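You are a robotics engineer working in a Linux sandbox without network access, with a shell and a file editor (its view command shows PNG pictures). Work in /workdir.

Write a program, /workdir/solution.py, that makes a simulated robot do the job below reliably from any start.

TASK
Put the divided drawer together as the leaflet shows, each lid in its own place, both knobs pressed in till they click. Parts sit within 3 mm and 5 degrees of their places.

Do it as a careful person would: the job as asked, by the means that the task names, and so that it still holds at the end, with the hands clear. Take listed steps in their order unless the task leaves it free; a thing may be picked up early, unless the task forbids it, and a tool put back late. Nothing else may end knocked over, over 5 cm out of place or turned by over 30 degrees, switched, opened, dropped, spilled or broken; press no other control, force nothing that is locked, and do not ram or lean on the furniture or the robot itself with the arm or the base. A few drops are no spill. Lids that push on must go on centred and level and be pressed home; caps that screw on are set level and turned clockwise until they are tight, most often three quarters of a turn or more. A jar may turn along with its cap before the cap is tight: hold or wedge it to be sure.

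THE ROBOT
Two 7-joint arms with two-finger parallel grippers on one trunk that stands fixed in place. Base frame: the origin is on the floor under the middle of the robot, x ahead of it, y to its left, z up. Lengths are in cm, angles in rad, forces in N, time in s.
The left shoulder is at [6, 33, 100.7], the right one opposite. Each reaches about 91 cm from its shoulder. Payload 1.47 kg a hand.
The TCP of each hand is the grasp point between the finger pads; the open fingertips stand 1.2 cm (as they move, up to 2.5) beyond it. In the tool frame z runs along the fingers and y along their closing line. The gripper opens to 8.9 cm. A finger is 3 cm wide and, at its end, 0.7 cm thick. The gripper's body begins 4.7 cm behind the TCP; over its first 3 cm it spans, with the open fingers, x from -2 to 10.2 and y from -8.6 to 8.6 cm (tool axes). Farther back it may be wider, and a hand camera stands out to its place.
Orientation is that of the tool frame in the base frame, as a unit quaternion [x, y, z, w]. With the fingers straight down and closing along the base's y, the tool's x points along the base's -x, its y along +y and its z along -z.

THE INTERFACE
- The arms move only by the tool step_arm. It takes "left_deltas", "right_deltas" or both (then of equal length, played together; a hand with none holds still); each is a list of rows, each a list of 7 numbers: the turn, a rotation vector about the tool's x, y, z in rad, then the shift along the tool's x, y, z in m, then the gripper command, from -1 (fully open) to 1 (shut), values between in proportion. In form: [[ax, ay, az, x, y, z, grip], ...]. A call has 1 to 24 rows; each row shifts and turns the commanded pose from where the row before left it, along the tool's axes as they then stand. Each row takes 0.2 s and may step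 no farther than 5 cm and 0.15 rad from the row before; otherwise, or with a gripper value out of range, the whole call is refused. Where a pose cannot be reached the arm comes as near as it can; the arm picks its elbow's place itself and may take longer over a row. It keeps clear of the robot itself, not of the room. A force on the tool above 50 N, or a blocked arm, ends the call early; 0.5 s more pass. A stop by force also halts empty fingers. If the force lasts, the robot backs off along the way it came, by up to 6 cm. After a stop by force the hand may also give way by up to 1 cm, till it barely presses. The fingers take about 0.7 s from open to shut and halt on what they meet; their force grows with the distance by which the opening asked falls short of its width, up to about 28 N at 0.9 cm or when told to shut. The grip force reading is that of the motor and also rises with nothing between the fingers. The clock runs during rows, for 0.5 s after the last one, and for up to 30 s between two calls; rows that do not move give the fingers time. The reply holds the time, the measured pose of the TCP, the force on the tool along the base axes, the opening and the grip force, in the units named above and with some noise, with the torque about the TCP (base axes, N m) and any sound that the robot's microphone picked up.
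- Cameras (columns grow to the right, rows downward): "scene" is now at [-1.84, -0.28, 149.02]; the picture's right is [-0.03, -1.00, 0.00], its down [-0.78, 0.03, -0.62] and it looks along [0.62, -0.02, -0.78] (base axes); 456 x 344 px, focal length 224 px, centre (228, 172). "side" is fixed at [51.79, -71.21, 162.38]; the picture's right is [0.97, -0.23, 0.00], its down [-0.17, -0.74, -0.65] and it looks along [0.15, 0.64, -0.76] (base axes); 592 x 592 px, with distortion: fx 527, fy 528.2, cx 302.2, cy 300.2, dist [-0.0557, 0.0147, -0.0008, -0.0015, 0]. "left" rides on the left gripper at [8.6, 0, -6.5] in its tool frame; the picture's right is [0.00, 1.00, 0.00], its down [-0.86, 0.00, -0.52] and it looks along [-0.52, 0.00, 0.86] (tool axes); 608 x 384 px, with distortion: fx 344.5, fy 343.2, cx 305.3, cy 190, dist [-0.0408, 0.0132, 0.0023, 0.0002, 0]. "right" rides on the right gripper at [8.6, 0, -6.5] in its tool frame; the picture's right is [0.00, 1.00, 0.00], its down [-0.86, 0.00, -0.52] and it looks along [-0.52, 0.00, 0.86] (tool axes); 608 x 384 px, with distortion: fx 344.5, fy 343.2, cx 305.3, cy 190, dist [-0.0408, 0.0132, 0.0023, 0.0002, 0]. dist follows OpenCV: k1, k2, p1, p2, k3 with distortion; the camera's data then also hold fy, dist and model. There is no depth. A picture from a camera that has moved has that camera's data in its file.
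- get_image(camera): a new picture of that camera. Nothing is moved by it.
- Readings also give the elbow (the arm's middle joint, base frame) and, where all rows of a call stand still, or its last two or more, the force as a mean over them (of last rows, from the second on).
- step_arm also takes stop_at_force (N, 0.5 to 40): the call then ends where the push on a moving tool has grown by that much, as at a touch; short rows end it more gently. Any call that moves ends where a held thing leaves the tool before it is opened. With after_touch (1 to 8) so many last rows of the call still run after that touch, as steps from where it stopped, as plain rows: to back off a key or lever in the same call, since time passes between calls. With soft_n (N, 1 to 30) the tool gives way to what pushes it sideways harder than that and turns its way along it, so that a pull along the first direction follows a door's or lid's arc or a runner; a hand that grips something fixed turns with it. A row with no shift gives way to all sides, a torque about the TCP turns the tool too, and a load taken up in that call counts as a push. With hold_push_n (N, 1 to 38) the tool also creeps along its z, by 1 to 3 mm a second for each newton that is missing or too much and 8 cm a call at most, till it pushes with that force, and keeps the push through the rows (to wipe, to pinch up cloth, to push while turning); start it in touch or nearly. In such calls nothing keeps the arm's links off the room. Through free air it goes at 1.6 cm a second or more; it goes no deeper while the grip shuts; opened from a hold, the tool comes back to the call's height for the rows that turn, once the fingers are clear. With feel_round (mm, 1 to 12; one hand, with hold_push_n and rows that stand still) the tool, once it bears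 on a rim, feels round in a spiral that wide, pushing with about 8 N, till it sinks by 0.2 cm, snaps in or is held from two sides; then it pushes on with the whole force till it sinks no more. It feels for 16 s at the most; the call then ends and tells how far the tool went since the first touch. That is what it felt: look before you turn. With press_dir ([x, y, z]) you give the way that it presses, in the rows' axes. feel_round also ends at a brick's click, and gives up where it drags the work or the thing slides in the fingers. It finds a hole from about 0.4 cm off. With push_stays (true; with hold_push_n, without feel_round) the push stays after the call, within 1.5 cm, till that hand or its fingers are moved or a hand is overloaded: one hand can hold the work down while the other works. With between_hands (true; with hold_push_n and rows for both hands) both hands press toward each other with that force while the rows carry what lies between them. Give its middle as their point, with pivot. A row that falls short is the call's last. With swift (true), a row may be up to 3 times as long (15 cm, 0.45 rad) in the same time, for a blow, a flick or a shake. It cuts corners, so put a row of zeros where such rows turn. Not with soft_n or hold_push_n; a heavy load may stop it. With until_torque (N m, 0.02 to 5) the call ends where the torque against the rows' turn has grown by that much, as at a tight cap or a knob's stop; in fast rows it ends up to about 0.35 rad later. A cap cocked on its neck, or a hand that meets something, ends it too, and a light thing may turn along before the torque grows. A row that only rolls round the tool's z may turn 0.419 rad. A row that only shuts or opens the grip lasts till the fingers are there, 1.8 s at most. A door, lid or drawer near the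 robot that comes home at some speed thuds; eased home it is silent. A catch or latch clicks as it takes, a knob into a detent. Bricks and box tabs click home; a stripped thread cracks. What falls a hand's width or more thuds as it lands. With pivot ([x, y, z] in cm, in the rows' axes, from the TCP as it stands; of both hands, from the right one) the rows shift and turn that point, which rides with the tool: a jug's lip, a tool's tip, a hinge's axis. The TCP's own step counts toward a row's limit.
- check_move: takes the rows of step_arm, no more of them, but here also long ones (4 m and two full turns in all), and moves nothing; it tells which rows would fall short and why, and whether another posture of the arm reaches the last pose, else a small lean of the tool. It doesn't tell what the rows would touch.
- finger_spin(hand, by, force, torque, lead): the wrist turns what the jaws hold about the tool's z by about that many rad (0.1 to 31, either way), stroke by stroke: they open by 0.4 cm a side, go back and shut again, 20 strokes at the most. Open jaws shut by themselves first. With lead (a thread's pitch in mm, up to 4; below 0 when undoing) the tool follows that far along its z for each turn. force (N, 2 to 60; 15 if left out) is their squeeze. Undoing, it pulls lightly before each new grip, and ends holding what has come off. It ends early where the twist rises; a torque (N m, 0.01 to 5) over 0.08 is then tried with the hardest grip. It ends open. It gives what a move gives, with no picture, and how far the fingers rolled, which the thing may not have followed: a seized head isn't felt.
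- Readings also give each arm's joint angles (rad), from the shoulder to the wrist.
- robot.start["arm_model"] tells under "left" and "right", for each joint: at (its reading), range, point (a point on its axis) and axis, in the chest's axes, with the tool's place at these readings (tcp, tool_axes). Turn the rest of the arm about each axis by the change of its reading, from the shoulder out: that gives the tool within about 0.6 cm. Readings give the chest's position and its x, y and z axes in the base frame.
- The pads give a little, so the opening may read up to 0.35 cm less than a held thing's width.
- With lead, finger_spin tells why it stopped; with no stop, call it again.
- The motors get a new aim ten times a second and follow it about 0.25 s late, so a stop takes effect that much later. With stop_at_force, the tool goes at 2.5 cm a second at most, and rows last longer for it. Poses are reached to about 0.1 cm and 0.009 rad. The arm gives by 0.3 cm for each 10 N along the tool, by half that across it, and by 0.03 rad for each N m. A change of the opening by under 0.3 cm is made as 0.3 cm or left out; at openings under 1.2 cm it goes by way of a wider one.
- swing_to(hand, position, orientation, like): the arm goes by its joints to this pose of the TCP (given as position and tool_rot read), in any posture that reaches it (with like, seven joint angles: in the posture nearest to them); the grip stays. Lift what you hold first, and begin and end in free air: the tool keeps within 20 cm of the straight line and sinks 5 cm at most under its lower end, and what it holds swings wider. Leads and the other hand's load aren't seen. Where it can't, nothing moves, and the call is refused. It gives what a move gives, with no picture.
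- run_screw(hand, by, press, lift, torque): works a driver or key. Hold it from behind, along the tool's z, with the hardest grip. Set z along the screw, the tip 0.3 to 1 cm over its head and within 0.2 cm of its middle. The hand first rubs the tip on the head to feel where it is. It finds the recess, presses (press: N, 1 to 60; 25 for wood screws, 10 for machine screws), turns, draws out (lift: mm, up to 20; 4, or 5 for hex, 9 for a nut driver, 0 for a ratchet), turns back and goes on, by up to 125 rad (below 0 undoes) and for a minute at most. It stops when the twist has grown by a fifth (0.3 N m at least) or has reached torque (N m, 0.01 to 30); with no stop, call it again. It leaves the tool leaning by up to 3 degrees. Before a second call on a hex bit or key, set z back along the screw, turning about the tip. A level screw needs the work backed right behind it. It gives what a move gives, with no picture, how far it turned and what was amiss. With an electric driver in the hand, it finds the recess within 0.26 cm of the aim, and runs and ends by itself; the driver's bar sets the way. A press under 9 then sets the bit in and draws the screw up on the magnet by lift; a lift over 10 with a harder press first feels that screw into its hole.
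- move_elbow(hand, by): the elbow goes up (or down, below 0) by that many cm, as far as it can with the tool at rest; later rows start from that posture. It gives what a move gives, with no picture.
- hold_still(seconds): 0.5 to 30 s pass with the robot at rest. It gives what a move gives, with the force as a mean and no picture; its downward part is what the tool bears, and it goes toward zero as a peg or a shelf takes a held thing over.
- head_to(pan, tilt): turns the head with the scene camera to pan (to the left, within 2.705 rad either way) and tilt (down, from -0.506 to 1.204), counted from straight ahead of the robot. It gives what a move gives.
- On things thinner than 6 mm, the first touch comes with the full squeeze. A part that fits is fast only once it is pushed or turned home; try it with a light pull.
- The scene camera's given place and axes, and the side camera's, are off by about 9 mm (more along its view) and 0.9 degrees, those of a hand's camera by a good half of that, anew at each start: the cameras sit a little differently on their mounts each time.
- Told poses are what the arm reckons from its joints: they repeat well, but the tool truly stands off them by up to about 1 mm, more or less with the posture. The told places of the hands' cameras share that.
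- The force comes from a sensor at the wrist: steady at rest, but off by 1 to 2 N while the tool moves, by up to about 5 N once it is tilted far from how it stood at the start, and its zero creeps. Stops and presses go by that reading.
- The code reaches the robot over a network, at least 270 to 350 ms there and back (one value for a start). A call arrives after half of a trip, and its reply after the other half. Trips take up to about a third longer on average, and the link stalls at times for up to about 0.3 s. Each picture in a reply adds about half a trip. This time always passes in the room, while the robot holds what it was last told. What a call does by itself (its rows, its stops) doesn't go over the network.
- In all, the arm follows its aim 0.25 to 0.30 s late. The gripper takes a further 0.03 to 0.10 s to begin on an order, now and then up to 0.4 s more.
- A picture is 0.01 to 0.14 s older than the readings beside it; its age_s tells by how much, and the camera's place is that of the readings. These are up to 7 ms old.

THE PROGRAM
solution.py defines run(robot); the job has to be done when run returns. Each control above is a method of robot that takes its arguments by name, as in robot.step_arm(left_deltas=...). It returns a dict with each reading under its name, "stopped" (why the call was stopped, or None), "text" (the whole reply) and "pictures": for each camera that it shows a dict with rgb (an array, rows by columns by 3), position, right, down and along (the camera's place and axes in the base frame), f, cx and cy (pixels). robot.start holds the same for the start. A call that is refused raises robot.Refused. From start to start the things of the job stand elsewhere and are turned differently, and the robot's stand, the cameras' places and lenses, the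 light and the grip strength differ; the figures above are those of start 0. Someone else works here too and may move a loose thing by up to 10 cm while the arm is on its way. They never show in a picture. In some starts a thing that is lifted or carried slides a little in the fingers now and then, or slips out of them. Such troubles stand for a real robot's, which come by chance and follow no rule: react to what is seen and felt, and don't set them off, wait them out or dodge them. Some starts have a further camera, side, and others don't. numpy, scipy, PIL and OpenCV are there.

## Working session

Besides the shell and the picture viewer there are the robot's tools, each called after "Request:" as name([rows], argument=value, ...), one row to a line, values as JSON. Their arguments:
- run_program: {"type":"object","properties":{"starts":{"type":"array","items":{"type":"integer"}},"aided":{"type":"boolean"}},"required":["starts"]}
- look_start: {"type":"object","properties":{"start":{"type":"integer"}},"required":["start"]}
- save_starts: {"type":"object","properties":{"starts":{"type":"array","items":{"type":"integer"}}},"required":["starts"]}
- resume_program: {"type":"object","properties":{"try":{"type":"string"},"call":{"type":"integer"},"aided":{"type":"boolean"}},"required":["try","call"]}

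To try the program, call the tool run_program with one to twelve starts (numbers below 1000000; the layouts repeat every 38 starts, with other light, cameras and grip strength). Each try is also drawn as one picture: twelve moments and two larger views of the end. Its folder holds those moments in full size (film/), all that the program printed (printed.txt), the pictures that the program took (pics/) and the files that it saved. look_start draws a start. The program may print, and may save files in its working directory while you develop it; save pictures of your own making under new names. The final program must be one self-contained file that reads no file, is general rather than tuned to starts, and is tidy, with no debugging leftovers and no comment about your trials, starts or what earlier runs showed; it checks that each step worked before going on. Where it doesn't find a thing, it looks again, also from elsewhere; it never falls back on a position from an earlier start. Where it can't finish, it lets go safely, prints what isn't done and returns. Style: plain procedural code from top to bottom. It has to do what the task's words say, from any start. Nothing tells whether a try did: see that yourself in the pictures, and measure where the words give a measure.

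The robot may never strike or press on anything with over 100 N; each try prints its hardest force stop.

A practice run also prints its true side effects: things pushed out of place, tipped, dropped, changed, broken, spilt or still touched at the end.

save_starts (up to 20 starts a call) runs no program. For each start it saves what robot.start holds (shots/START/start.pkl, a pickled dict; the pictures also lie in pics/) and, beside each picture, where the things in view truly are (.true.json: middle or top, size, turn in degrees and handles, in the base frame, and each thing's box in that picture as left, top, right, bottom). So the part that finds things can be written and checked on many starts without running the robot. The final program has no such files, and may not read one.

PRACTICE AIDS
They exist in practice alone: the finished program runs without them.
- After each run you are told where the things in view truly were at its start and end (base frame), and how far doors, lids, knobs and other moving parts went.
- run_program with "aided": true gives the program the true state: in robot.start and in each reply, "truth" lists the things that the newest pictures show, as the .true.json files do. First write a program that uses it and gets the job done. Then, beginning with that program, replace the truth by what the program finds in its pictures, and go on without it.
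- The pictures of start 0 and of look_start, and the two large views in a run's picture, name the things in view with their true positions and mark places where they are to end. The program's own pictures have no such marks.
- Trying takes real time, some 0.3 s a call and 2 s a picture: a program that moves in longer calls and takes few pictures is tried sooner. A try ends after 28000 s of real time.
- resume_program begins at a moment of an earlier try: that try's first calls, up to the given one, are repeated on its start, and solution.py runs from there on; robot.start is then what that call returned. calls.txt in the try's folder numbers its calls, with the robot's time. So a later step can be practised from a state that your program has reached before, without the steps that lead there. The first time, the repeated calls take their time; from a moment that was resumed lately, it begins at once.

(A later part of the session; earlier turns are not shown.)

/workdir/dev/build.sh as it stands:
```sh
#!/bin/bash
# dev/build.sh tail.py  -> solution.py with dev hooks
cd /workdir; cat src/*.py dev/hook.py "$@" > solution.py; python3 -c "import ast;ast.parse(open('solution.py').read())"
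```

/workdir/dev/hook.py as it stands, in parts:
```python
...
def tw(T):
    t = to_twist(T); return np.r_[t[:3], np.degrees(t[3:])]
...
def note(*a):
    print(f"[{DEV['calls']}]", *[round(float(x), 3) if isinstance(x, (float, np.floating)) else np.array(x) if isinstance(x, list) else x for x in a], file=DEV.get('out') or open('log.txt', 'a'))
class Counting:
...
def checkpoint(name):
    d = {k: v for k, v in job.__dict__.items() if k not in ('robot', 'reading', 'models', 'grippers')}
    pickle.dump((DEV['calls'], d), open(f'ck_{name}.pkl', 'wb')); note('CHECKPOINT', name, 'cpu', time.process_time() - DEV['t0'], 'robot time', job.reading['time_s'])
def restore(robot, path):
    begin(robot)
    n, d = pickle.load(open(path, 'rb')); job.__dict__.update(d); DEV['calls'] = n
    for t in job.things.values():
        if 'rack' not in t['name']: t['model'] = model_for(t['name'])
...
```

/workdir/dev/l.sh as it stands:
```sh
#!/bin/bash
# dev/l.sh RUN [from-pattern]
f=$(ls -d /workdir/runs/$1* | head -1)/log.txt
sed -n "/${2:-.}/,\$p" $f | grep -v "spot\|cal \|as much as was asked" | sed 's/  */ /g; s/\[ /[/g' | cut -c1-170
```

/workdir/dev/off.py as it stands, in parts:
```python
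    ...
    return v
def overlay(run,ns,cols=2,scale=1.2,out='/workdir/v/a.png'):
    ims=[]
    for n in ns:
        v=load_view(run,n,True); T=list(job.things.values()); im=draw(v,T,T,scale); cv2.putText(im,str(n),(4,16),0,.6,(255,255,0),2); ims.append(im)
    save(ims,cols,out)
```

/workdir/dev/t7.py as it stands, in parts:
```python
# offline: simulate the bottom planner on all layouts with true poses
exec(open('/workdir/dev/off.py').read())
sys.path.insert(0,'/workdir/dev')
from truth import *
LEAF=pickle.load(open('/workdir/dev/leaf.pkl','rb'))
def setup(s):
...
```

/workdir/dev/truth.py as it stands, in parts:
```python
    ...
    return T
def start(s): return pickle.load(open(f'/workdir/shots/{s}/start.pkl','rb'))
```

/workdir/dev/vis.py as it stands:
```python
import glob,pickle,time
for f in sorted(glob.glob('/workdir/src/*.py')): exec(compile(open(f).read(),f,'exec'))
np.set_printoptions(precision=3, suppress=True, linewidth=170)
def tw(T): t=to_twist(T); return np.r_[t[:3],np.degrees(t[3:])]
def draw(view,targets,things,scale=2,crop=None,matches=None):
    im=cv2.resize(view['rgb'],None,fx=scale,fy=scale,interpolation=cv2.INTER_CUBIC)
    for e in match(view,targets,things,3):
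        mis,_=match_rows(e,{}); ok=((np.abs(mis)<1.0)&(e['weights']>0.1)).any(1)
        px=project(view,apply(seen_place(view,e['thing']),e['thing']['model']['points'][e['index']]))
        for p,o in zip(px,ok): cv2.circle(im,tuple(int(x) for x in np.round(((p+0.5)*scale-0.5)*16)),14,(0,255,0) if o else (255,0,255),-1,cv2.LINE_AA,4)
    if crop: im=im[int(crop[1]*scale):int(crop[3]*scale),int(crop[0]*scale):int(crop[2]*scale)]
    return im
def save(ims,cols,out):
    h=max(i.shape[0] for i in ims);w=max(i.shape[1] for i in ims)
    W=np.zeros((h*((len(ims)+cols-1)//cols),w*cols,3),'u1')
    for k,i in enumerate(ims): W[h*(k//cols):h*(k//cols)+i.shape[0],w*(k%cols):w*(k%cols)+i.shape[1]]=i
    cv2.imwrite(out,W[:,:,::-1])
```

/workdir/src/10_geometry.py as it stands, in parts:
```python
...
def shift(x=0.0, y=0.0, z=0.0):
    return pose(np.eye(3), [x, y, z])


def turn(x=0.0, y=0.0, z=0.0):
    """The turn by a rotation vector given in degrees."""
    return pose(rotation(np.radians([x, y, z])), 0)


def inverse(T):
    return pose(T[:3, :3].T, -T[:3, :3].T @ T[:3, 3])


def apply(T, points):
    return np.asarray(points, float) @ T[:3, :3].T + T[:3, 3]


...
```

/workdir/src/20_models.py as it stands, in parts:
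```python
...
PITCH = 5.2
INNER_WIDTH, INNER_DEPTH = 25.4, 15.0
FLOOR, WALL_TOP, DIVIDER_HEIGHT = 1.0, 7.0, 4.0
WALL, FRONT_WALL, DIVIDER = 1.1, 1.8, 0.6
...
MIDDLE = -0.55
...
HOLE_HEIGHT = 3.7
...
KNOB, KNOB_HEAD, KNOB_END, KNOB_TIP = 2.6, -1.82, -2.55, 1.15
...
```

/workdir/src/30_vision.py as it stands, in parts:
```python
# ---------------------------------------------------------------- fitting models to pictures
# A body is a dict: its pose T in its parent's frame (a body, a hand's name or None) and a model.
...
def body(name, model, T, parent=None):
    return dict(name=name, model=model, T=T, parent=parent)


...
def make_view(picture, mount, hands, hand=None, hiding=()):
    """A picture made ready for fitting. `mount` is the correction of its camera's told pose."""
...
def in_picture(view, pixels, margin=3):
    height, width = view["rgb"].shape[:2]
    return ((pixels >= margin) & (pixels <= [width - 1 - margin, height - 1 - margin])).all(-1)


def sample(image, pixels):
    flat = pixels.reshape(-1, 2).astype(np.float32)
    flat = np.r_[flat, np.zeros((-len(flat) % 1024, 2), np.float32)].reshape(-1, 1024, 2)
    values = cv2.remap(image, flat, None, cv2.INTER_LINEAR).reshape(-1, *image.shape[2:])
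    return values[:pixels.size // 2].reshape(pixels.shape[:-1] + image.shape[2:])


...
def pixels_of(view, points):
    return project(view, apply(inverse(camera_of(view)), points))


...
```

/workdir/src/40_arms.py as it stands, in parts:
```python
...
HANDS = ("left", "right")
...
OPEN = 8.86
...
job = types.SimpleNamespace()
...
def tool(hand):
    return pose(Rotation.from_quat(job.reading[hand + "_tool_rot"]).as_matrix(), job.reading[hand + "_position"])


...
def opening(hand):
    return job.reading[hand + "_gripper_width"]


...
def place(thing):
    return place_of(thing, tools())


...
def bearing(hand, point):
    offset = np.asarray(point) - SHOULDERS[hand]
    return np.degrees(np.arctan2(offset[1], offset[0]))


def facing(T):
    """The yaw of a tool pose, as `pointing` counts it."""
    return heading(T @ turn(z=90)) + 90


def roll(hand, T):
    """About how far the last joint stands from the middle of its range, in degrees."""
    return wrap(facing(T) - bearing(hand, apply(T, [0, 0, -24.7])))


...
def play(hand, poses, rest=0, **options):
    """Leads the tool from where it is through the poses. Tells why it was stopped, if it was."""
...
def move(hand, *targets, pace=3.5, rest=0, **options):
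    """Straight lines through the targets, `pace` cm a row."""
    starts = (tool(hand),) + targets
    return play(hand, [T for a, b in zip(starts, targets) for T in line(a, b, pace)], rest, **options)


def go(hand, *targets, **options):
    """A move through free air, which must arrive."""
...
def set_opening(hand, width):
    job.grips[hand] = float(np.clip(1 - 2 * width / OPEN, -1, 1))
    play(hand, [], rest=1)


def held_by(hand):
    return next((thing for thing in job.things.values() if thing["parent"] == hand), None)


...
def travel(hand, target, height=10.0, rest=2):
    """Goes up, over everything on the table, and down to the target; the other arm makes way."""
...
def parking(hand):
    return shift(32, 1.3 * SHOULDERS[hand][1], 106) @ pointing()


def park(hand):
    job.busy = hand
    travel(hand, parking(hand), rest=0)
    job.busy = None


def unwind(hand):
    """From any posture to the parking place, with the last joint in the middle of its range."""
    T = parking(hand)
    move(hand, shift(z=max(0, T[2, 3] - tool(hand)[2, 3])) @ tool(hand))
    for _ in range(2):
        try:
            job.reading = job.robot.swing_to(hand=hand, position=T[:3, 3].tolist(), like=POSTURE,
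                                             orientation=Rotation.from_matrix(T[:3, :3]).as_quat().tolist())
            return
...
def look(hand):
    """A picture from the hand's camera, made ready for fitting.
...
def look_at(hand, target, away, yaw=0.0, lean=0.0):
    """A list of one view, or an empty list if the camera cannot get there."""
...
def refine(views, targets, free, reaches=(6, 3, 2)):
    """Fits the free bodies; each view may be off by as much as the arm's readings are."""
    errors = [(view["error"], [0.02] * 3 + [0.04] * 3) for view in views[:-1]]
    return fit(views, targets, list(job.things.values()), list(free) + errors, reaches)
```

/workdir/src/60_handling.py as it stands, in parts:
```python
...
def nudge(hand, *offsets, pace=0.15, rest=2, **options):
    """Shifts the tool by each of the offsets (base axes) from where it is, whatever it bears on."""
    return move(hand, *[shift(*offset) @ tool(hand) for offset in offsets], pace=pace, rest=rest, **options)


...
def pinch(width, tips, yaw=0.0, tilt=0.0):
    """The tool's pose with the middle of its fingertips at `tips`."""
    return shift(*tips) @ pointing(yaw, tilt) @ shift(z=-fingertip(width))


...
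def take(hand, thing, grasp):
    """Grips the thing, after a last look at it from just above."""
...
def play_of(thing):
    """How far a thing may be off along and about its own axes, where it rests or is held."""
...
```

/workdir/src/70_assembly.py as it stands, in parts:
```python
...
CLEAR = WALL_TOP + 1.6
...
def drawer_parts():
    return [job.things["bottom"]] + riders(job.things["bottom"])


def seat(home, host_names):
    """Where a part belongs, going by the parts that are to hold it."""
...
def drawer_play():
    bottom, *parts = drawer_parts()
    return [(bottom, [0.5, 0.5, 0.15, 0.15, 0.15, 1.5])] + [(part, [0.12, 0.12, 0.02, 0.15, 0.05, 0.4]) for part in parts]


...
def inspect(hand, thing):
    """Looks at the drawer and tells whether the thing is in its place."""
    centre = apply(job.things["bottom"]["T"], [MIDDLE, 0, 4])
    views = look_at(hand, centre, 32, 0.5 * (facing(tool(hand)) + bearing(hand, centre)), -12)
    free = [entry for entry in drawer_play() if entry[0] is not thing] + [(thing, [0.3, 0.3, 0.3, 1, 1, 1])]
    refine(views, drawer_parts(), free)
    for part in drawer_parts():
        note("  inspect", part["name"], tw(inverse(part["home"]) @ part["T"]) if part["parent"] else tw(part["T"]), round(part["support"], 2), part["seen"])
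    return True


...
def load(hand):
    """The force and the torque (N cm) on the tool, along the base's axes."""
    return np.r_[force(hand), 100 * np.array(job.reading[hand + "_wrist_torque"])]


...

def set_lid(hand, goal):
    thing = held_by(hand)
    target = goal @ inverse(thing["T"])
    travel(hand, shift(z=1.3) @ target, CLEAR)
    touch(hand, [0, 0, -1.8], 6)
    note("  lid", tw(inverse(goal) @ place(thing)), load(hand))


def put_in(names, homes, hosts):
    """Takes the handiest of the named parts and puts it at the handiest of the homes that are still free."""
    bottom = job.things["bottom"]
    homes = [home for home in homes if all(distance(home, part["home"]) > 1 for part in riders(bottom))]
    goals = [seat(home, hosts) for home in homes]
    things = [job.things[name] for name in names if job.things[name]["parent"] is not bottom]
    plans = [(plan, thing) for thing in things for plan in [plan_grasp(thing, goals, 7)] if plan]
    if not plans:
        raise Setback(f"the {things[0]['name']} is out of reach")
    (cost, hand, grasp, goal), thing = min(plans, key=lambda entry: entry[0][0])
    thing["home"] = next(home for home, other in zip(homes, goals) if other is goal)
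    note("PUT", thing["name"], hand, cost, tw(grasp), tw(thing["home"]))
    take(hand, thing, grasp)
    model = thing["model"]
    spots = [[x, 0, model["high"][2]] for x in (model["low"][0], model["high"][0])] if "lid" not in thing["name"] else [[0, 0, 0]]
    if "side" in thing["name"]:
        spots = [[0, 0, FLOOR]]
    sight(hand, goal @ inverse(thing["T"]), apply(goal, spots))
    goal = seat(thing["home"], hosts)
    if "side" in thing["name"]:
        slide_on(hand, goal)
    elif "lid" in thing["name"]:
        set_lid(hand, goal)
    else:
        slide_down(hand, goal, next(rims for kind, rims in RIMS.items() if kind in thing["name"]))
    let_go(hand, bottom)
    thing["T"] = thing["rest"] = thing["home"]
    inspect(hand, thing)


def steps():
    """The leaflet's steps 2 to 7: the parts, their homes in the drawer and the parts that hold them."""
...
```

```bash
cd /workdir; ls start0/pics v | head -60; dev/l.sh 015 'CHECKPOINT s5' | grep -v "  step" | head -70; tail -5 runs/015_start20/calls.txt
```

```text
start0/pics:
000_left.json
000_left.png
000_right.json
000_right.png
000_scene.json
000_scene.png
000_side.json
000_side.png

v:
a.png
b.png
c.png
scene0.png
scene1.png
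scene2.png
[251] CHECKPOINT s5 cpu 44.62 robot time 573.4
[251] PUT short divider 1 right 0.407 [0. 0. 3.167 180. 0. 0. ] [-0.55 -7.8 1. 0. 0. 0. ]
[256] take short divider 1 right [-0.052 0.001 0.062 -0.004 0.031 -0.158] 1.0 146
[261] gripped 0.59 27.5 [-0.62 -0.59 0.54]
[266] mount [0. 0. -0.001 -0. 0. 0.036]
[266] sight bottom [-0.153 0.139 0.062 0.077 0.028 0.04 ] 0.99 160
[266] sight left side [0. 0. 0. 0. 0. 0.] 0.0 0
[266] sight long divider 1 [0.022 0.123 -0.005 -0.066 0.002 -0.311] 0.86 211
[266] sight long divider 2 [0.007 0.141 0.005 -0.222 0.026 -0.399] 0.91 285
[266] sight back [0.04 -0.195 -0.015 -0.331 -0.011 -0.46 ] 0.84 186
[266] sight front [0.004 -0.032 -0.004 0.255 -0.027 -0.144] 0.78 442
[266] sight right side [0.053 0.008 0.009 0.019 0.028 -0.003] 0.91 141
[266] sight short divider 1 [0.073 0.049 -0.007 -0.002 0.01 0.006] 0.88 154
[267] over [0.036 0.026 6.402 0.229 -0.438 -0.012]
[267] step [0.036 0.026 6.402 0.229 -0.438 -0.012] [0. 0. 0. 0. 0. 0.]
[268] step [0.057 0.006 6.312 0.229 -0.438 -0.012] [-0.35 -0.2 0.15 2. -1. 0. ]
[269] step [0.046 0.026 6.112 0.229 -0.438 -0.012] [-0.26 -0.1 -0.16 0. -2. 0. ]
[270] step [0.046 0.036 5.902 0.229 -0.438 -0.012] [-0.09 -0.18 0.08 2. 2. 0. ]
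[271] step [0.056 0.026 5.792 0.229 -0.438 -0.012] [-0.02 -0.26 0.08 4. 1. 0. ]
[272] step [0.066 0.046 5.582 0.229 -0.438 -0.012] [-0.19 0.02 0.33 1. -4. 0. ]
[273] step [0.056 0.036 5.492 0.229 -0.438 -0.012] [-0.25 0.08 0.49 -4. -2. 0. ]
[274] step [0.076 0.027 5.282 0.229 -0.438 -0.012] [-0.2 -0.04 0.37 0. -2. 0. ]
[276] step [0.037 -0.004 4.282 0.229 -0.438 -0.012] [-0.52 -0.07 0.23 0. -6. 0. ]
[277] step [0.027 -0.004 4.142 0.229 -0.438 -0.012] [-0.32 -0.36 0.19 5. -3. 0. ]
[278] step [0.027 -0.014 3.932 0.229 -0.438 -0.012] [-0.4 -0.25 0.16 2. -4. 0. ]
[279] step [0.047 -0.004 3.832 0.229 -0.438 -0.012] [-0.46 -0.18 0. 2. -9. 0. ]
[280] step [0.057 -0.004 3.622 0.229 -0.438 -0.012] [-0.19 -0.08 -0.3 0. -2. 0. ]
[281] step [0.067 0.006 3.512 0.229 -0.438 -0.012] [-0.21 -0.09 0.03 0. -2. 0. ]
[282] step [0.066 0.026 3.272 0.229 -0.438 -0.012] [-0.18 -0.15 0.2 1. 0. 0. ]
[284] step [0.076 0.057 0.352 0.229 -0.438 -0.012] [-0.2 -0.28 0.12 4. -4. 0. ]
[285] step [0.066 0.036 0.102 0.229 -0.438 -0.012] [-0.45 -0.34 0.07 5. -7. 0. ]
[286] step [0.063 0.053 0.062 0.343 -0.208 -0.012] [-0.27 -0.31 1.89 7. 4. -2. ]
[287] step [0.051 0.056 0.061 0.227 0.021 -0.012] [-0.73 -1.15 5.18 3. 13. 0. ]
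[292] inspect bottom [38.722 10.725 74.008 -0.107 -0.168 -0.749] 0.98 53
[292] inspect left side [0.195 0.019 0.002 -0.122 0. 0.412] 0.84 215
[292] inspect long divider 1 [0.005 0.057 -0.004 -0.002 -0.002 -0.462] 0.78 159
[292] inspect long divider 2 [-0.006 0.052 -0.011 -0.025 0.003 -0.506] 0.86 154
[292] inspect back [0.019 -0.11 -0.002 -0.048 0.003 -0.354] 0.76 308
[292] inspect front [0.037 -0.057 0.007 0.089 -0.009 -0.128] 0.84 248
[292] inspect right side [-0.021 -0.008 0.004 0.082 -0.005 0.125] 0.75 177
[292] inspect short divider 1 [-0.121 0.025 0.051 0.043 0.229 0.077] 0.95 101
[292] CHECKPOINT s6 cpu 47.928 robot time 653.9
[292] PUT short divider 2 right 0.438 [0. 0. 3.167 180. 0. 0. ] [-0.55 -2.6 1. 0. 0. 0. ]
[296] take short divider 2 right [-0.065 0.038 0.059 -0.013 0.027 -0.174] 1.0 146
[301] gripped 0.59 27.3 [-0.69 -0.6 0.78]
[306] mount [0. 0. -0. -0. 0. 0.079]
[306] sight bottom [-0.076 0.061 0.027 0.041 0.083 -0.04 ] 0.98 228
[306] sight left side [0.005 -0.02 -0.004 0.142 -0.002 -0.094] 0.96 28
[306] sight long divider 1 [0.038 -0.009 0.007 -0.248 0.013 -0.099] 0.9 319
[306] sight long divider 2 [0.043 0.008 0.021 -0.19 0.043 -0.09 ] 0.87 358
[306] sight back [-0.019 -0.025 -0.013 -0.093 -0.025 -0.175] 0.89 281
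[306] sight front [0.026 0.044 -0.004 0.336 -0.038 -0.006] 0.82 482
[306] sight right side [0. -0.059 0.008 -0.199 0.028 -0.053] 0.87 357
[306] sight short divider 1 [0.088 -0.052 -0.052 -0.021 -0.23 0.037] 0.92 84
[306] sight short divider 2 [0.071 0.047 -0.004 -0.002 0.006 0. ] 0.93 154
[307] over [0.028 -0.033 6.391 -0.115 -0.104 0.024]
[307] step [0.028 -0.033 6.391 -0.115 -0.104 0.024] [0. 0. 0. 0. 0. 0.]
[308] step [0.047 -0.023 6.171 -0.115 -0.104 0.024] [-0.32 -0.25 0.16 3. -4. 0. ]
[309] step [0.037 -0.003 6.061 -0.115 -0.104 0.024] [-0.61 -0.21 0.03 1. -8. 1. ]
[310] step [0.057 -0.023 5.861 -0.115 -0.104 0.024] [-0.72 -0.05 -0.18 -2. -9. 0. ]
[311] step [0.057 -0.003 5.771 -0.115 -0.104 0.024] [-0.51 -0.17 -0.3 2. -8. 1. ]
[312] step [0.047 -0.003 5.551 -0.115 -0.104 0.024] [-0.61 -0.36 0.03 3. -8. 0. ]
[313] step [0.047 -0.003 5.451 -0.115 -0.104 0.024] [-0.74 -0.13 -0.03 -1. -10. 1. ]
[314] step [0.067 -0.013 5.231 -0.115 -0.104 0.024] [-0.7 -0.37 -0.04 3. -8. 0. ]
[316] step [0.047 0.017 4.311 -0.115 -0.104 0.024] [-0.53 -0.4 -0.01 4. -7. 1. ]
[317] step [0.037 0.027 4.201 -0.115 -0.104 0.024] [-0.1 -0.26 0.03 3. 0. 1. ]
[318] step [0.027 0.007 4.001 -0.115 -0.104 0.024] [-0.51 -0.56 -0.02 7. -3. 0. ]
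[319] step [0.007 0.017 3.891 -0.115 -0.104 0.024] [-0.36 -0.71 0.04 10. -2. 1. ]
[320] step [0.017 0.027 3.671 -0.115 -0.104 0.024] [-0.48 -0.33 -0.06 5. -5. 1. ]
[321] step [0.027 0.027 3.591 -0.115 -0.104 0.024] [-0.35 -0.26 0.11 -1. -5. 0. ]
345 758.2 s step_arm
346 758.6 s get_image
347 761.2 s step_arm
348 762.4 s step_arm
349 763.5 s step_arm
```

View /workdir/start0/pics/000_side.png

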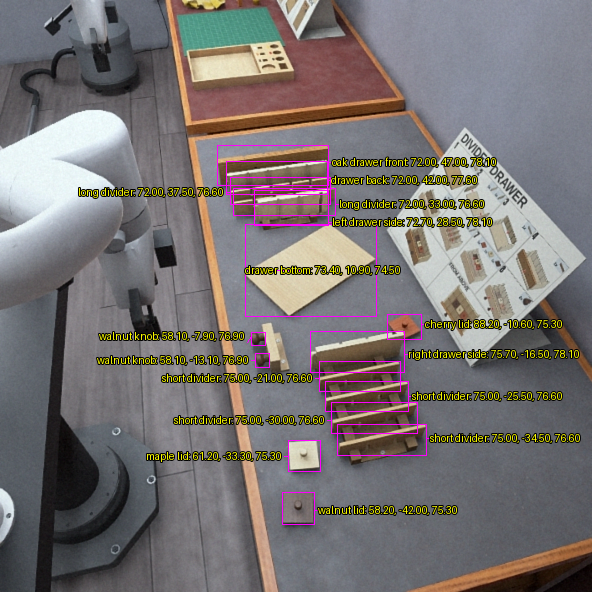

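```bash
cd /workdir; ls shots/3/pics; cat > /tmp/a.py <<'E'
exec(open('/workdir/dev/off.py').read())
LEAF=pickle.load(open('/workdir/dev/leaf.pkl','rb'))
ims=[]
for s in range(38):
    st=pickle.load(open(f'/workdir/shots/{s}/start.pkl','rb'))
    best=None
    for cam,p in st['pictures'].items():
        if cam not in ('side','scene'): continue
        v=make_view(p,body('m',None,np.eye(4)),{})
        ys,zs=np.meshgrid(np.linspace(21,-21,294),np.linspace(29.7,0,208))
        P=apply(LEAF[s]@turn(y=30),np.c_[np.zeros(ys.size),ys.ravel(),zs.ravel()])
        px=pixels_of(v,P).reshape(208,294,2)
        sc=np.linalg.norm(px[0,0]-px[0,-1])*np.linalg.norm(px[0,0]-px[-1,0])*in_picture(v,px.reshape(-1,2)).mean()**4
        if best is None or sc>best[0]: best=(sc,sample(v['rgb'],px),cam)
    im=best[1].copy(); cv2.putText(im,f'{s}{best[2]}',(3,14),0,.5,(255,0,0),1); ims.append(im)
save(ims[:20],5,'/workdir/v/a.png'); save(ims[20:],5,'/workdir/v/b.png')
E
python3 /tmp/a.py
```

```text
000_left.json
000_left.png
000_left.true.json
000_right.json
000_right.png
000_right.true.json
000_scene.json
000_scene.png
000_scene.true.json
000_side.json
000_side.png
000_side.true.json
```

View /workdir/v/a.png

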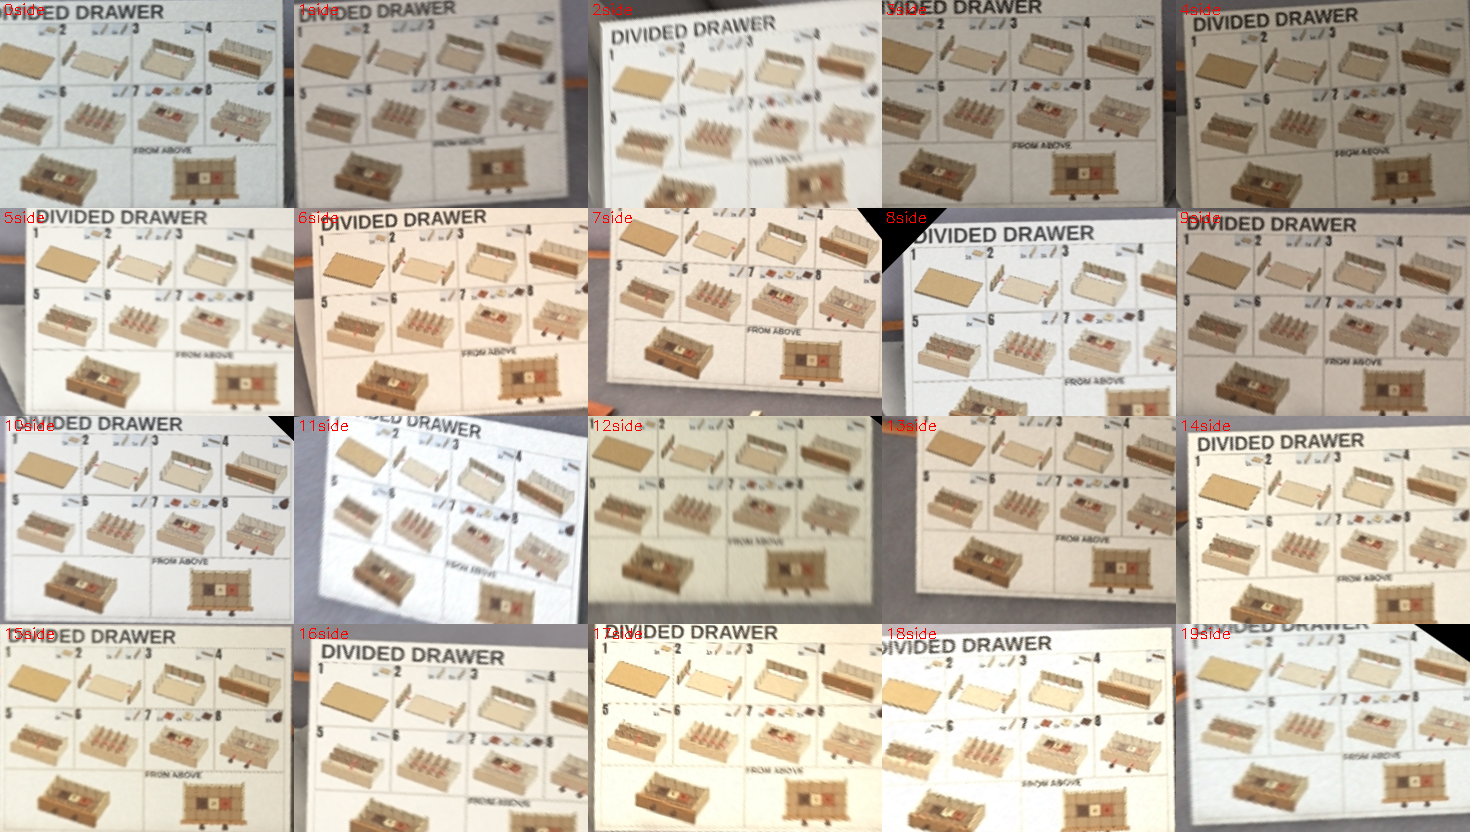

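View /workdir/v/b.png

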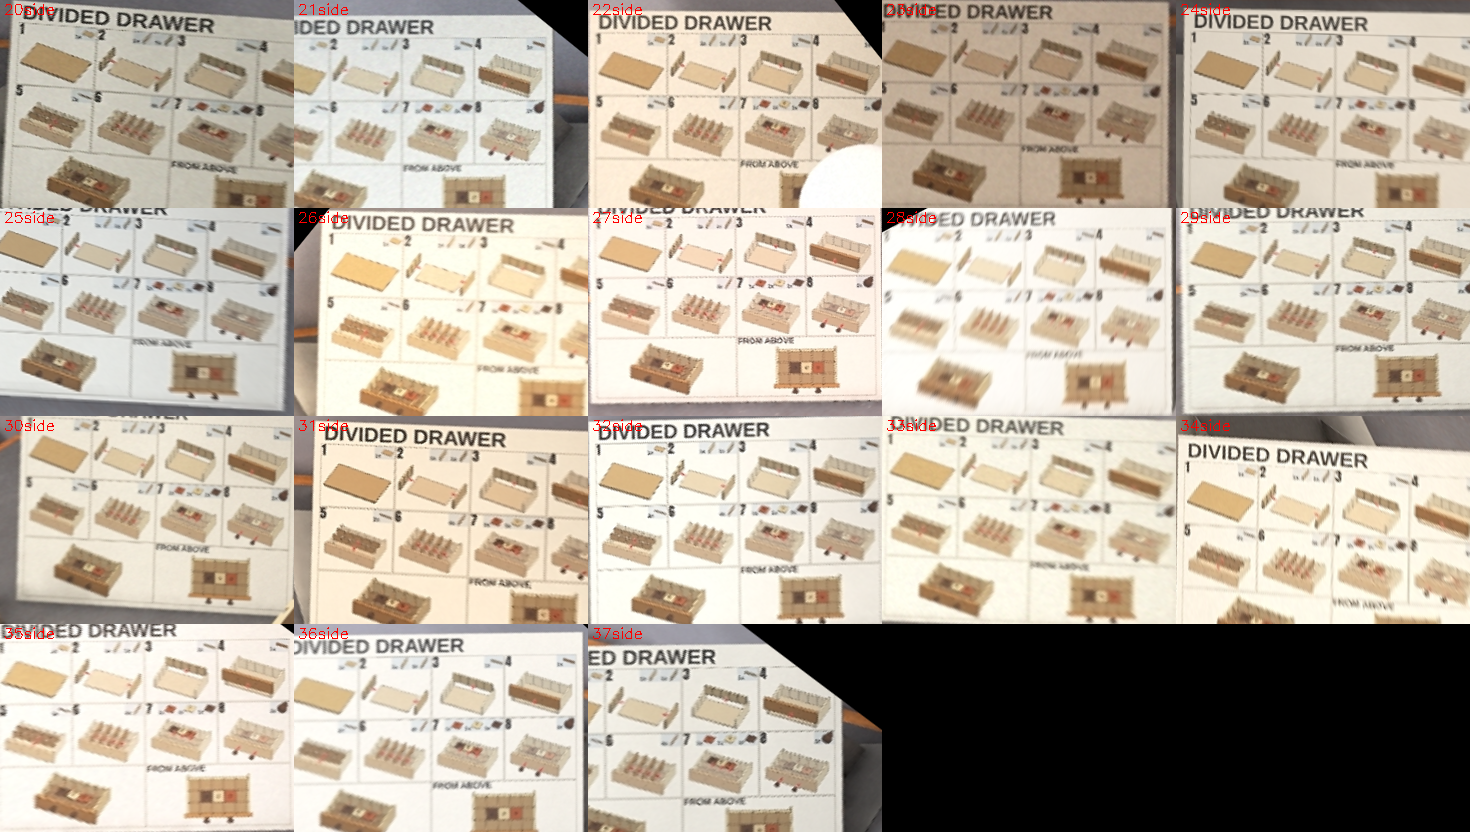

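```bash
cd /workdir; python3 - <<'E'
import re
p='src/40_arms.py'; s=open(p).read()
s=s.replace('''def park(hand):
    job.busy = hand
    travel(hand, parking(hand), rest=0)
    job.busy = None


def unwind(hand):
    """From any posture to the parking place, with the last joint in the middle of its range."""
    T = parking(hand)
    move(hand, shift(z=max(0, T[2, 3] - tool(hand)[2, 3])) @ tool(hand))
''','''def park(hand):
    job.busy = hand
    travel(hand, parking(hand), rest=0)
    if not held_by(hand):
        unwind(hand)
    job.busy = None


def unwind(hand):
    """From any posture to the parking place, with the elbow up and the last joint in the middle of its range."""
    T = parking(hand)
    if tool(hand)[2, 3] < T[2, 3] - 1:
        move(hand, shift(z=T[2, 3] - tool(hand)[2, 3]) @ tool(hand))
''')
open(p,'w').write(s)
p='src/70_assembly.py'; s=open(p).read()
s=s.replace('''    views = look_at(hand, centre, 32, 0.5 * (facing(tool(hand)) + bearing(hand, centre)), -12)
''','''    views = look_at(hand, centre, 30, bearing(hand, centre) / 2, -15)
''')
s=s.replace('''def put_in(names''','''def set_knob(hand, goal):
    thing = held_by(hand)
    target, inward = goal @ inverse(thing["T"]), goal[:3, 0]
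    travel(hand, shift(*(-1.9 * inward)) @ target, CLEAR, rest=3)
    go(hand, shift(*(-1.4 * inward)) @ target, pace=0.2, rest=3)
    free = load(hand)
    note("  before", tw(inverse(goal) @ place(thing)))
    for _ in range(7):
        nudge(hand, 0.2 * inward, rest=3)
        note("  knob", tw(inverse(goal) @ place(thing)), load(hand) - free)
    before = job.things["bottom"]["T"]
    refine([look(hand)], drawer_parts() + [thing], drawer_play() + [(thing, play_of(thing))], (20, 12, 6, 3))
    note("  drawer moved", tw(inverse(before) @ job.things["bottom"]["T"]), "knob", tw(inverse(seat(thing["home"], ["front"])) @ place(thing)))


def press_knob(hand, knob):
    """Squeezes the knob into the front, with one finger on its head and the other inside the drawer."""
    goal = seat(knob["home"], ["front"])
    span = FRONT_WALL - KNOB_END
    tips = [FRONT_WALL - span / 2 - 0.25, 0, -1.0]
    targets = [goal @ pinch(span, tips, yaw) for yaw in (90, -90)]
    target = min(targets, key=lambda T: abs(roll(hand, T)))
    set_opening(hand, span + 2.4)
    travel(hand, target)
    for width in (span + 1.2, span + 0.8, span + 0.4, span, span - 0.4, 0):
        set_opening(hand, width)
        play(hand, [], rest=2)
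        note("  squeeze", width, opening(hand), job.reading[hand + "_grasp_force"], load(hand), [k for k in job.reading if "sound" in k])
    set_opening(hand, span + 1.2)
    nudge(hand, [0, 0, 6], pace=1, rest=0)
    set_opening(hand, OPEN)


def put_in(names''')
s=s.replace('''    take(hand, thing, grasp)
    model = thing["model"]
''','''    if job.busy == hand:
        park(hand)
    take(hand, thing, grasp)
    model = thing["model"]
''')
s=s.replace('''    if "side" in thing["name"]:
        spots = [[0, 0, FLOOR]]
''','''    if "side" in thing["name"]:
        spots = [[0, 0, FLOOR]]
    if "knob" in thing["name"]:
        spots = [[1, 0, WALL_TOP - HOLE_HEIGHT]]
''')
s=s.replace('''        set_lid(hand, goal)
''','''        set_lid(hand, goal)
    elif "knob" in thing["name"]:
        set_knob(hand, goal)
''')
s=s.replace('''    thing["T"] = thing["rest"] = thing["home"]
''','''    thing["T"] = thing["rest"] = thing["home"]
    if "knob" in thing["name"]:
        press_knob(hand, thing)
''')
s=s.rstrip()+'''
    for _ in HANDS:
        yield (["left knob", "right knob"],
               [shift(MIDDLE - INNER_DEPTH / 2 - FRONT_WALL, y, HOLE_HEIGHT) for y in (PITCH, -PITCH)], ["front"])


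'''
open(p,'w').write(s)
E
cat > dev/r6.py <<'E'
def run(robot):
    restore(Counting(robot), '/workdir/runs/015_start20/ck_s7.pkl')
    try:
        for k, step in enumerate(steps()):
            if k > 7:
                put_in(*step)
                checkpoint(f's{k}')
        park(job.busy)
    except Setback as e:
        note('SETBACK', e); print('setback', e)
E
dev/build.sh dev/r6.py
```

```text
(no output)
```

Request:
resume_program(try="015_start20", call=332)

```text
start 20: the program ran to its end; ended at 1128 s after 197 calls; force stops 0; side effects: drawer knob2 on the floor; picture: runs/018_start20/film.png
truly, at the start (base frame, cm): drawer bottom middle [41.6, 9.8, 74.5], turned 96.0 degrees; left drawer side middle [47.7, 28.5, 78.1], turned -90.0 degrees; right drawer side middle [50.7, -16.5, 78.1], turned -90.0 degrees; drawer back middle [47.0, 42.0, 77.6], turned 0.0 degrees; oak drawer front middle [47.0, 47.0, 78.1], turned 0.0 degrees; long divider middle [47.0, 37.5, 76.6], turned 0.0 degrees; long divider middle [47.0, 33.0, 76.6], turned 0.0 degrees; short divider middle [50.0, -21.0, 76.6], turned 0.0 degrees; short divider middle [50.0, -25.5, 76.6], turned 0.0 degrees; short divider middle [50.0, -30.0, 76.6], turned 0.0 degrees; short divider middle [50.0, -34.5, 76.6], turned 0.0 degrees; walnut lid middle [35.8, -38.1, 75.3], turned 59.0 degrees; maple lid middle [58.4, -44.8, 75.3], turned -165.0 degrees; cherry lid middle [56.1, -8.4, 75.3], turned 150.0 degrees; walnut knob middle [33.1, -7.9, 76.9], turned -90.0 degrees; walnut knob middle [33.1, -13.1, 76.9], turned -90.0 degrees
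truly, at the end (base frame, cm): drawer bottom middle [39.1, 10.7, 74.5], turned 90.0 degrees; left drawer side middle [37.8, 24.0, 77.5], turned -90.0 degrees; right drawer side middle [37.5, -2.6, 77.5], turned -91.0 degrees; drawer back middle [45.1, 10.7, 78.0], turned -91.0 degrees; oak drawer front middle [28.4, 10.8, 77.5], turned -90.0 degrees; long divider middle [39.6, 10.7, 77.0], turned -91.0 degrees; long divider middle [34.4, 10.7, 77.0], turned -91.0 degrees; short divider middle [37.0, 2.9, 77.0], turned 0.0 degrees; short divider middle [37.0, 8.1, 77.0], turned 0.0 degrees; short divider middle [37.1, 13.3, 77.0], turned 0.0 degrees; short divider middle [37.1, 18.5, 77.0], turned 0.0 degrees; walnut lid middle [37.1, 15.9, 79.6], turned 179.0 degrees; maple lid middle [37.0, 10.7, 79.6], turned -91.0 degrees; cherry lid middle [37.0, 5.5, 79.6], turned 179.0 degrees; walnut knob middle [33.1, -7.9, 76.9], turned -90.0 degrees; walnut knob middle [27.5, 5.1, 1.0], turned 83.0 degrees
setback the left knob is out of reach
```

```bash
cd /workdir; dev/l.sh 018 | grep -v "  step\|sight \(left\|right\|back\|long\|short\)\|inspect \(left s\|right s\|back\|long\|short\|bottom\)" | head -120
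```

```text
[332] PUT short divider 3 right 0.466 [0. 0. 3.167 180. 0. 0. ] [-0.55 2.6 1. 0. 0. 0. ]
[338] take short divider 3 right [-0.133 0.023 0.022 -0.009 0.001 -0.249] 1.0 143
[343] gripped 0.59 27.0 [-0.64 -0.88 0.49]
[348] mount [0. 0. 0. 0. 0. 0.002]
[348] sight bottom [-0.061 0.029 0.03 0.096 0.109 0.073] 0.98 231
[348] sight front [-0.015 0.024 -0.021 0.209 -0.03 -0.049] 0.83 427
[349] over [0.012 -0.015 6.268 -0.232 0.096 -0.03 ]
[349] step [0.012 -0.015 6.268 -0.232 0.096 -0.03 ] [0. 0. 0. 0. 0. 0.]
[350] step [0.013 -0.025 6.158 -0.232 0.096 -0.03 ] [-0.17 0.1 0.09 -3. -2. 0. ]
[351] step [0.022 -0.025 5.948 -0.232 0.096 -0.03 ] [0.01 -0.05 0.31 0. 0. 1. ]
[352] step [0.013 -0.045 5.828 -0.232 0.096 -0.03 ] [0.05 0.05 0.19 3. 2. 2. ]
[353] step [-0.008 0.004 5.628 -0.232 0.096 -0.03 ] [0.03 0.03 -0.29 0. 1. 2. ]
[354] step [0.003 -0.026 5.518 -0.232 0.096 -0.03 ] [-0.08 -0.19 -0.08 6. 1. 2. ]
[355] step [0.002 -0.006 5.308 -0.232 0.096 -0.03 ] [-0.5 -0.01 -0.18 -1. -5. 2. ]
[357] step [0.012 0.005 4.308 -0.232 0.096 -0.03 ] [-0.18 0.02 0.08 1. -2. 0. ]
[358] step [-0.018 0.004 4.188 -0.232 0.096 -0.03 ] [-0.05 -0.13 0.22 1. 1. 1. ]
[359] step [0.002 0.014 3.988 -0.232 0.096 -0.03 ] [-0.1 -0.25 -0.06 6. 0. 0. ]
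[360] step [-0.008 -0.006 3.858 -0.232 0.096 -0.03 ] [-0.24 -0.02 -0.11 1. -1. 0. ]
[361] step [0.002 -0.006 3.638 -0.232 0.096 -0.03 ] [-0.11 -0.06 -0.1 1. -1. 1. ]
[362] step [-0.028 0.004 3.538 -0.232 0.096 -0.03 ] [-0.16 -0.14 0.06 5. -2. 1. ]
[363] step [-0.028 0.004 3.338 -0.232 0.096 -0.03 ] [-0.26 -0.14 0.02 2. -4. 0. ]
[365] step [-0.018 -0.006 0.368 -0.232 0.096 -0.03 ] [-0.09 0.14 0.11 -1. -3. 0. ]
[366] step [-0.007 -0.026 0.268 -0.232 0.096 -0.03 ] [-0.26 0.4 0.14 -5. -3. 0. ]
[367] step [-0.028 -0.016 0.068 -0.232 0.096 -0.03 ] [-0.13 -0.05 0.08 1. 0. 1. ]
[368] step [-0.002 0.021 0.038 -0.117 -0.018 -0.03 ] [0.17 0.3 1.78 3. -10. 3. ]
[369] step [-0.002 0.024 0.038 -0.232 -0.018 -0.03 ] [-1.16 -1.84 6.61 -4. -1. 2. ]
[374] inspect front [-0.005 -0.045 0.003 0.004 -0.006 -0.156] 0.87 286
[374] CHECKPOINT s8 cpu 2.922 robot time 816.5
[374] PUT short divider 4 right 0.49 [0. 0. 3.167 180. 0. 0. ] [-0.55 7.8 1. 0. 0. 0. ]
[380] take short divider 4 right [-0.193 0.041 0.012 -0.006 0.006 -0.259] 1.0 144
[385] gripped 0.59 27.4 [-0.56 -1.05 0.33]
[390] mount [0. 0. -0. -0. 0. -0.045]
[390] sight bottom [-0.024 0.02 0.034 0.115 0.155 0.055] 0.97 211
[390] sight front [-0.027 0.01 -0.006 0.205 0.052 -0.031] 0.84 378
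[391] over [-0.048 -0.04 6.2 0.113 0.102 0.024]
[391] step [-0.048 -0.04 6.2 0.113 0.102 0.024] [0. 0. 0. 0. 0. 0.]
[392] step [-0.048 -0.03 6.02 0.113 0.102 0.024] [0.16 0.05 0.27 -2. 10. 0. ]
[393] step [-0.027 -0.05 5.9 0.113 0.102 0.024] [0.13 -0.18 0.38 0. 6. 0. ]
[394] step [-0.038 -0.024 5.75 0.228 0.102 0.024] [0.3 0.31 0.73 0. 10. 0. ]
[395] step [-0.008 -0.025 5.629 -0.345 0.099 -0.092] [0.4 0.33 0.41 2. 8. -1. ]
[396] step [-0.028 -0.025 5.419 -0.345 0.099 -0.092] [0.52 -0.11 0.18 4. 11. -1. ]
[397] step [-0.028 -0.005 5.309 -0.345 0.099 -0.092] [0.36 0.04 0.12 2. 8. -1. ]
[399] step [-0.038 -0.015 4.269 -0.345 0.099 0.023] [0.1 -0.17 0.16 3. 6. -1. ]
[400] step [-0.018 -0.015 4.159 -0.345 0.099 0.023] [0.12 -0.25 0.06 4. 5. 0. ]
[401] step [-0.064 -0.039 4.009 -0.231 0.214 -0.092] [0.01 0.66 0.37 6. 6. 0. ]
[402] step [-0.048 -0.019 3.769 -0.23 0.1 -0.092] [0.24 -0.3 0.39 5. 8. -1. ]
[403] step [-0.074 -0.02 3.669 -0.231 0.214 -0.092] [0.53 -0.28 0.46 4. 14. 0. ]
[404] step [-0.044 -0.019 3.479 -0.231 0.214 -0.092] [0.36 -0.17 0.2 3. 9. 0. ]
[405] step [-0.094 -0.043 3.309 -0.116 0.215 -0.091] [0.21 1.21 0.36 8. 11. -2. ]
[407] step [-0.017 -0.069 0.299 -0.23 0.1 -0.092] [0.05 -0.1 0.19 4. 4. -1. ]
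[408] step [-0.007 -0.069 0.189 -0.23 0.1 -0.092] [0.03 -0.26 0.13 5. 4. 0. ]
[409] step [-0.017 -0.069 0.019 -0.23 0.1 -0.092] [-0.12 -0.21 0.82 4. 0. 1. ]
[410] step [-0.005 -0.039 -0.011 -0.228 -0.13 -0.206] [-0.89 -1.14 3.73 0. -9. -3. ]
[415] inspect front [0.02 -0.058 -0.004 -0.037 0.001 -0.132] 0.84 277
[415] CHECKPOINT s9 cpu 4.938 robot time 897.8
[415] PUT maple lid right 0.294 [0. 0. 3.844 180. 0. 0. ] [-0.55 0. 4.3 0. 0. 90. ]
[421] take maple lid right [-0.231 0.044 -0.046 -0.002 -0.009 -0.288] 0.778 117
[426] gripped 1.29 28.6 [-0.82 -0.73 0.56]
[429] mount [0. 0. 0. 0. -0. -0.016]
[429] sight bottom [0.015 -0.029 0.009 -0.32 -0.063 -0.103] 0.92 26
[429] sight front [0.068 -0.01 -0.005 0.022 0.004 -0.026] 0.73 125
[429] sight maple lid [0.081 0.04 0.024 -0.258 1.886 0.547] 0.85 89
[432] lid [-0.047 -0.074 -0.161 -0.257 -0.126 -0.209] [-0.3 -0.9 1. 16. -25. -1. ]
[437] inspect front [0.006 -0.045 0.001 -0.022 0.005 -0.073] 0.86 272
[437] inspect maple lid [0.021 0.177 -0.245 0.296 -0.343 -0.317] 0.89 56
[437] CHECKPOINT s10 cpu 6.476 robot time 944.6
[437] PUT walnut lid right 0.269 [0. -0. 3.844 127.279 -127.279 -0. ] [-0.55 5.2 4.3 0. 0. 180. ]
[443] take walnut lid right [0.034 0.173 -0.063 -0.015 0.019 -0.375] 0.598 117
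[448] gripped 1.29 28.2 [-1.2 -1.17 0.5 ]
[451] mount [0. -0. -0. -0. -0. -0.027]
[451] sight bottom [-0.001 -0.039 -0.014 0.134 -0.124 -0.049] 0.81 26
[451] sight front [0.026 -0.002 0.004 -0.046 -0.001 -0.012] 0.7 135
[451] sight maple lid [0.025 -0.086 0.253 -0.283 0.348 0.179] 0.72 76
[451] sight walnut lid [0.051 0.088 -0.026 -1.041 -0.778 -0.377] 0.93 87
[454] lid [-0.062 0.141 -0.138 0.075 -0.205 0.092] [-1.2 -1. 0.7 16. -22. 2. ]
[459] inspect front [0.031 -0.036 0. -0.079 0.002 -0.134] 0.86 270
[459] inspect walnut lid [-0.106 0.065 0.838 0.109 -1.959 0.421] 0.87 107
[459] inspect maple lid [0.064 0.136 -0.004 0.01 -0.001 -0.2 ] 0.97 63
[459] CHECKPOINT s11 cpu 7.999 robot time 991.2
[459] PUT cherry lid right 0.322 [0. 0. 3.844 180. 0. 0. ] [-0.55 -5.2 4.3 0. 0. 90. ]
[465] take cherry lid right [-0.113 0.035 -0.083 0.004 -0.029 -0.231] 0.863 117
[470] gripped 1.29 27.8 [-1.09 -1.25 0.16]
[473] mount [0. 0. -0. -0. 0. 0.007]
[473] sight bottom [0.027 -0.033 -0.081 -0.005 0.024 -0.064] 0.92 26
[473] sight front [0.028 -0.02 0.006 0.088 -0.005 -0.201] 0.58 130
[473] sight walnut lid [0.077 -0.068 -0.841 -0.109 1.959 -0.421] 0.0 0
[473] sight maple lid [-0.002 -0.086 -0.042 0.188 -0.005 0.123] 1.0 44
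[473] sight cherry lid [-0.023 0.039 -0.021 0.15 -1.224 0.325] 0.92 87
[476] lid [-0.125 -0.045 -0.121 -0.05 0.24 -0.066] [-1.2 -1.6 0.9 15. -22. 3. ]
[481] inspect front [0.042 -0.043 -0.001 -0.076 0.003 -0.193] 0.86 276
[481] inspect walnut lid [-0.047 0.035 0.01 -0.023 -0.001 0.068] 0.89 99
[481] inspect maple lid [0.031 0.118 -0.011 0.007 -0.003 -0.059] 0.95 80
[481] inspect cherry lid [0.182 0.09 0.134 -0.623 0.652 0.536] 0.82 45
[481] CHECKPOINT s12 cpu 9.414 robot time 1036.8
[481] PUT right knob left 2.233 [-2.161 0. 1.364 179.315 -0. 15.688] [-9.85 -5.2 3.7 0. 0. 0. ]
[487] take right knob left [0.29 0.008 0.111 0.002 -3.005 -0.106] 0.585 53
[492] gripped 2.65 27.9 [-0.84 -0.13 -0.57]
[495] mount [0. -0. 0. 0. 0. 0.005]
[495] sight bottom [0.139 -0.121 -0.022 0.022 0.036 -0.02 ] 0.91 77
[495] sight front [-0.021 -0.005 0.013 0.1 0.004 -0.044] 0.83 327
[495] sight walnut lid [0.046 -0.035 -0.01 0.023 0.001 -0.068] 0.0 0
[495] sight maple lid [-0.031 -0.118 0.011 -0.007 0.003 0.059] 0.0 0
[495] sight cherry lid [-0.181 -0.087 -0.137 0.623 -0.652 -0.536] 0.0 0
[498] before [-1.352 0.081 -0.011 -0.064 -0.082 0.078]
[499] knob [-1.172 0.094 -0.022 -0.064 -0.082 0.078] [0.1 0.19 -0.43 -3. -2. -1. ]
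[500] knob [-0.922 0.088 -0.004 -0.064 -0.082 0.078] [0.08 0.29 -0.27 -4. -4. -1. ]
[501] knob [-0.791 0.05 0.005 -0.064 -0.082 0.078] [-3. 0.46 0.68 -5. -4. 1. ]
[502] knob [-0.661 0.022 0.004 -0.064 -0.082 0.078] [-3.1 0.27 0.39 0. -5. 1. ]
[503] knob [-0.461 0.025 0.003 -0.064 -0.082 0.078] [-3.24 0.17 0.45 -1. -1. 0. ]
[504] knob [-0.211 0.042 0.031 -0.169 -0.079 -0.045] [-3.56 -1.37 -0.16 -1. 3. -4. ]
[505] knob [0.028 0.103 -0. -0.064 -0.082 0.078] [-2.87 -0.77 -0.19 -2. 4. -2. ]
[506] drawer moved [0.712 0.155 0.301 -0.334 0.601 1.678] knob [-0.303 0.145 -0.507 0.355 -1.679 -0.664]
[514] squeeze 5.55 5.66 1.1 [1.54 0.85 -0.09 -4. -13. 6. ] []
[516] squeeze 5.15 5.19 1.7 [2.36 0.09 0.16 -1. -10. -4. ] []
[518] squeeze 4.75 4.84 1.2 [2.29 0.45 0.44 -3. -14. -2. ] []
[520] squeeze 4.35 4.41 1.7 [2.37 0.48 0.11 -3. -13. -3. ] []
[522] squeeze 3.95 4.06 0.7 [1.97 -0.38 -0.34 -9. -8. -4. ] []
[523] SOUND heard: thud
[524] squeeze 0 1.79 27.8 [-0.17 -0.31 3.22 9. 7. -18. ] []
[529] inspect front [-0.068 -0.18 -0.005 0.026 0.001 0.609] 0.3 239
```

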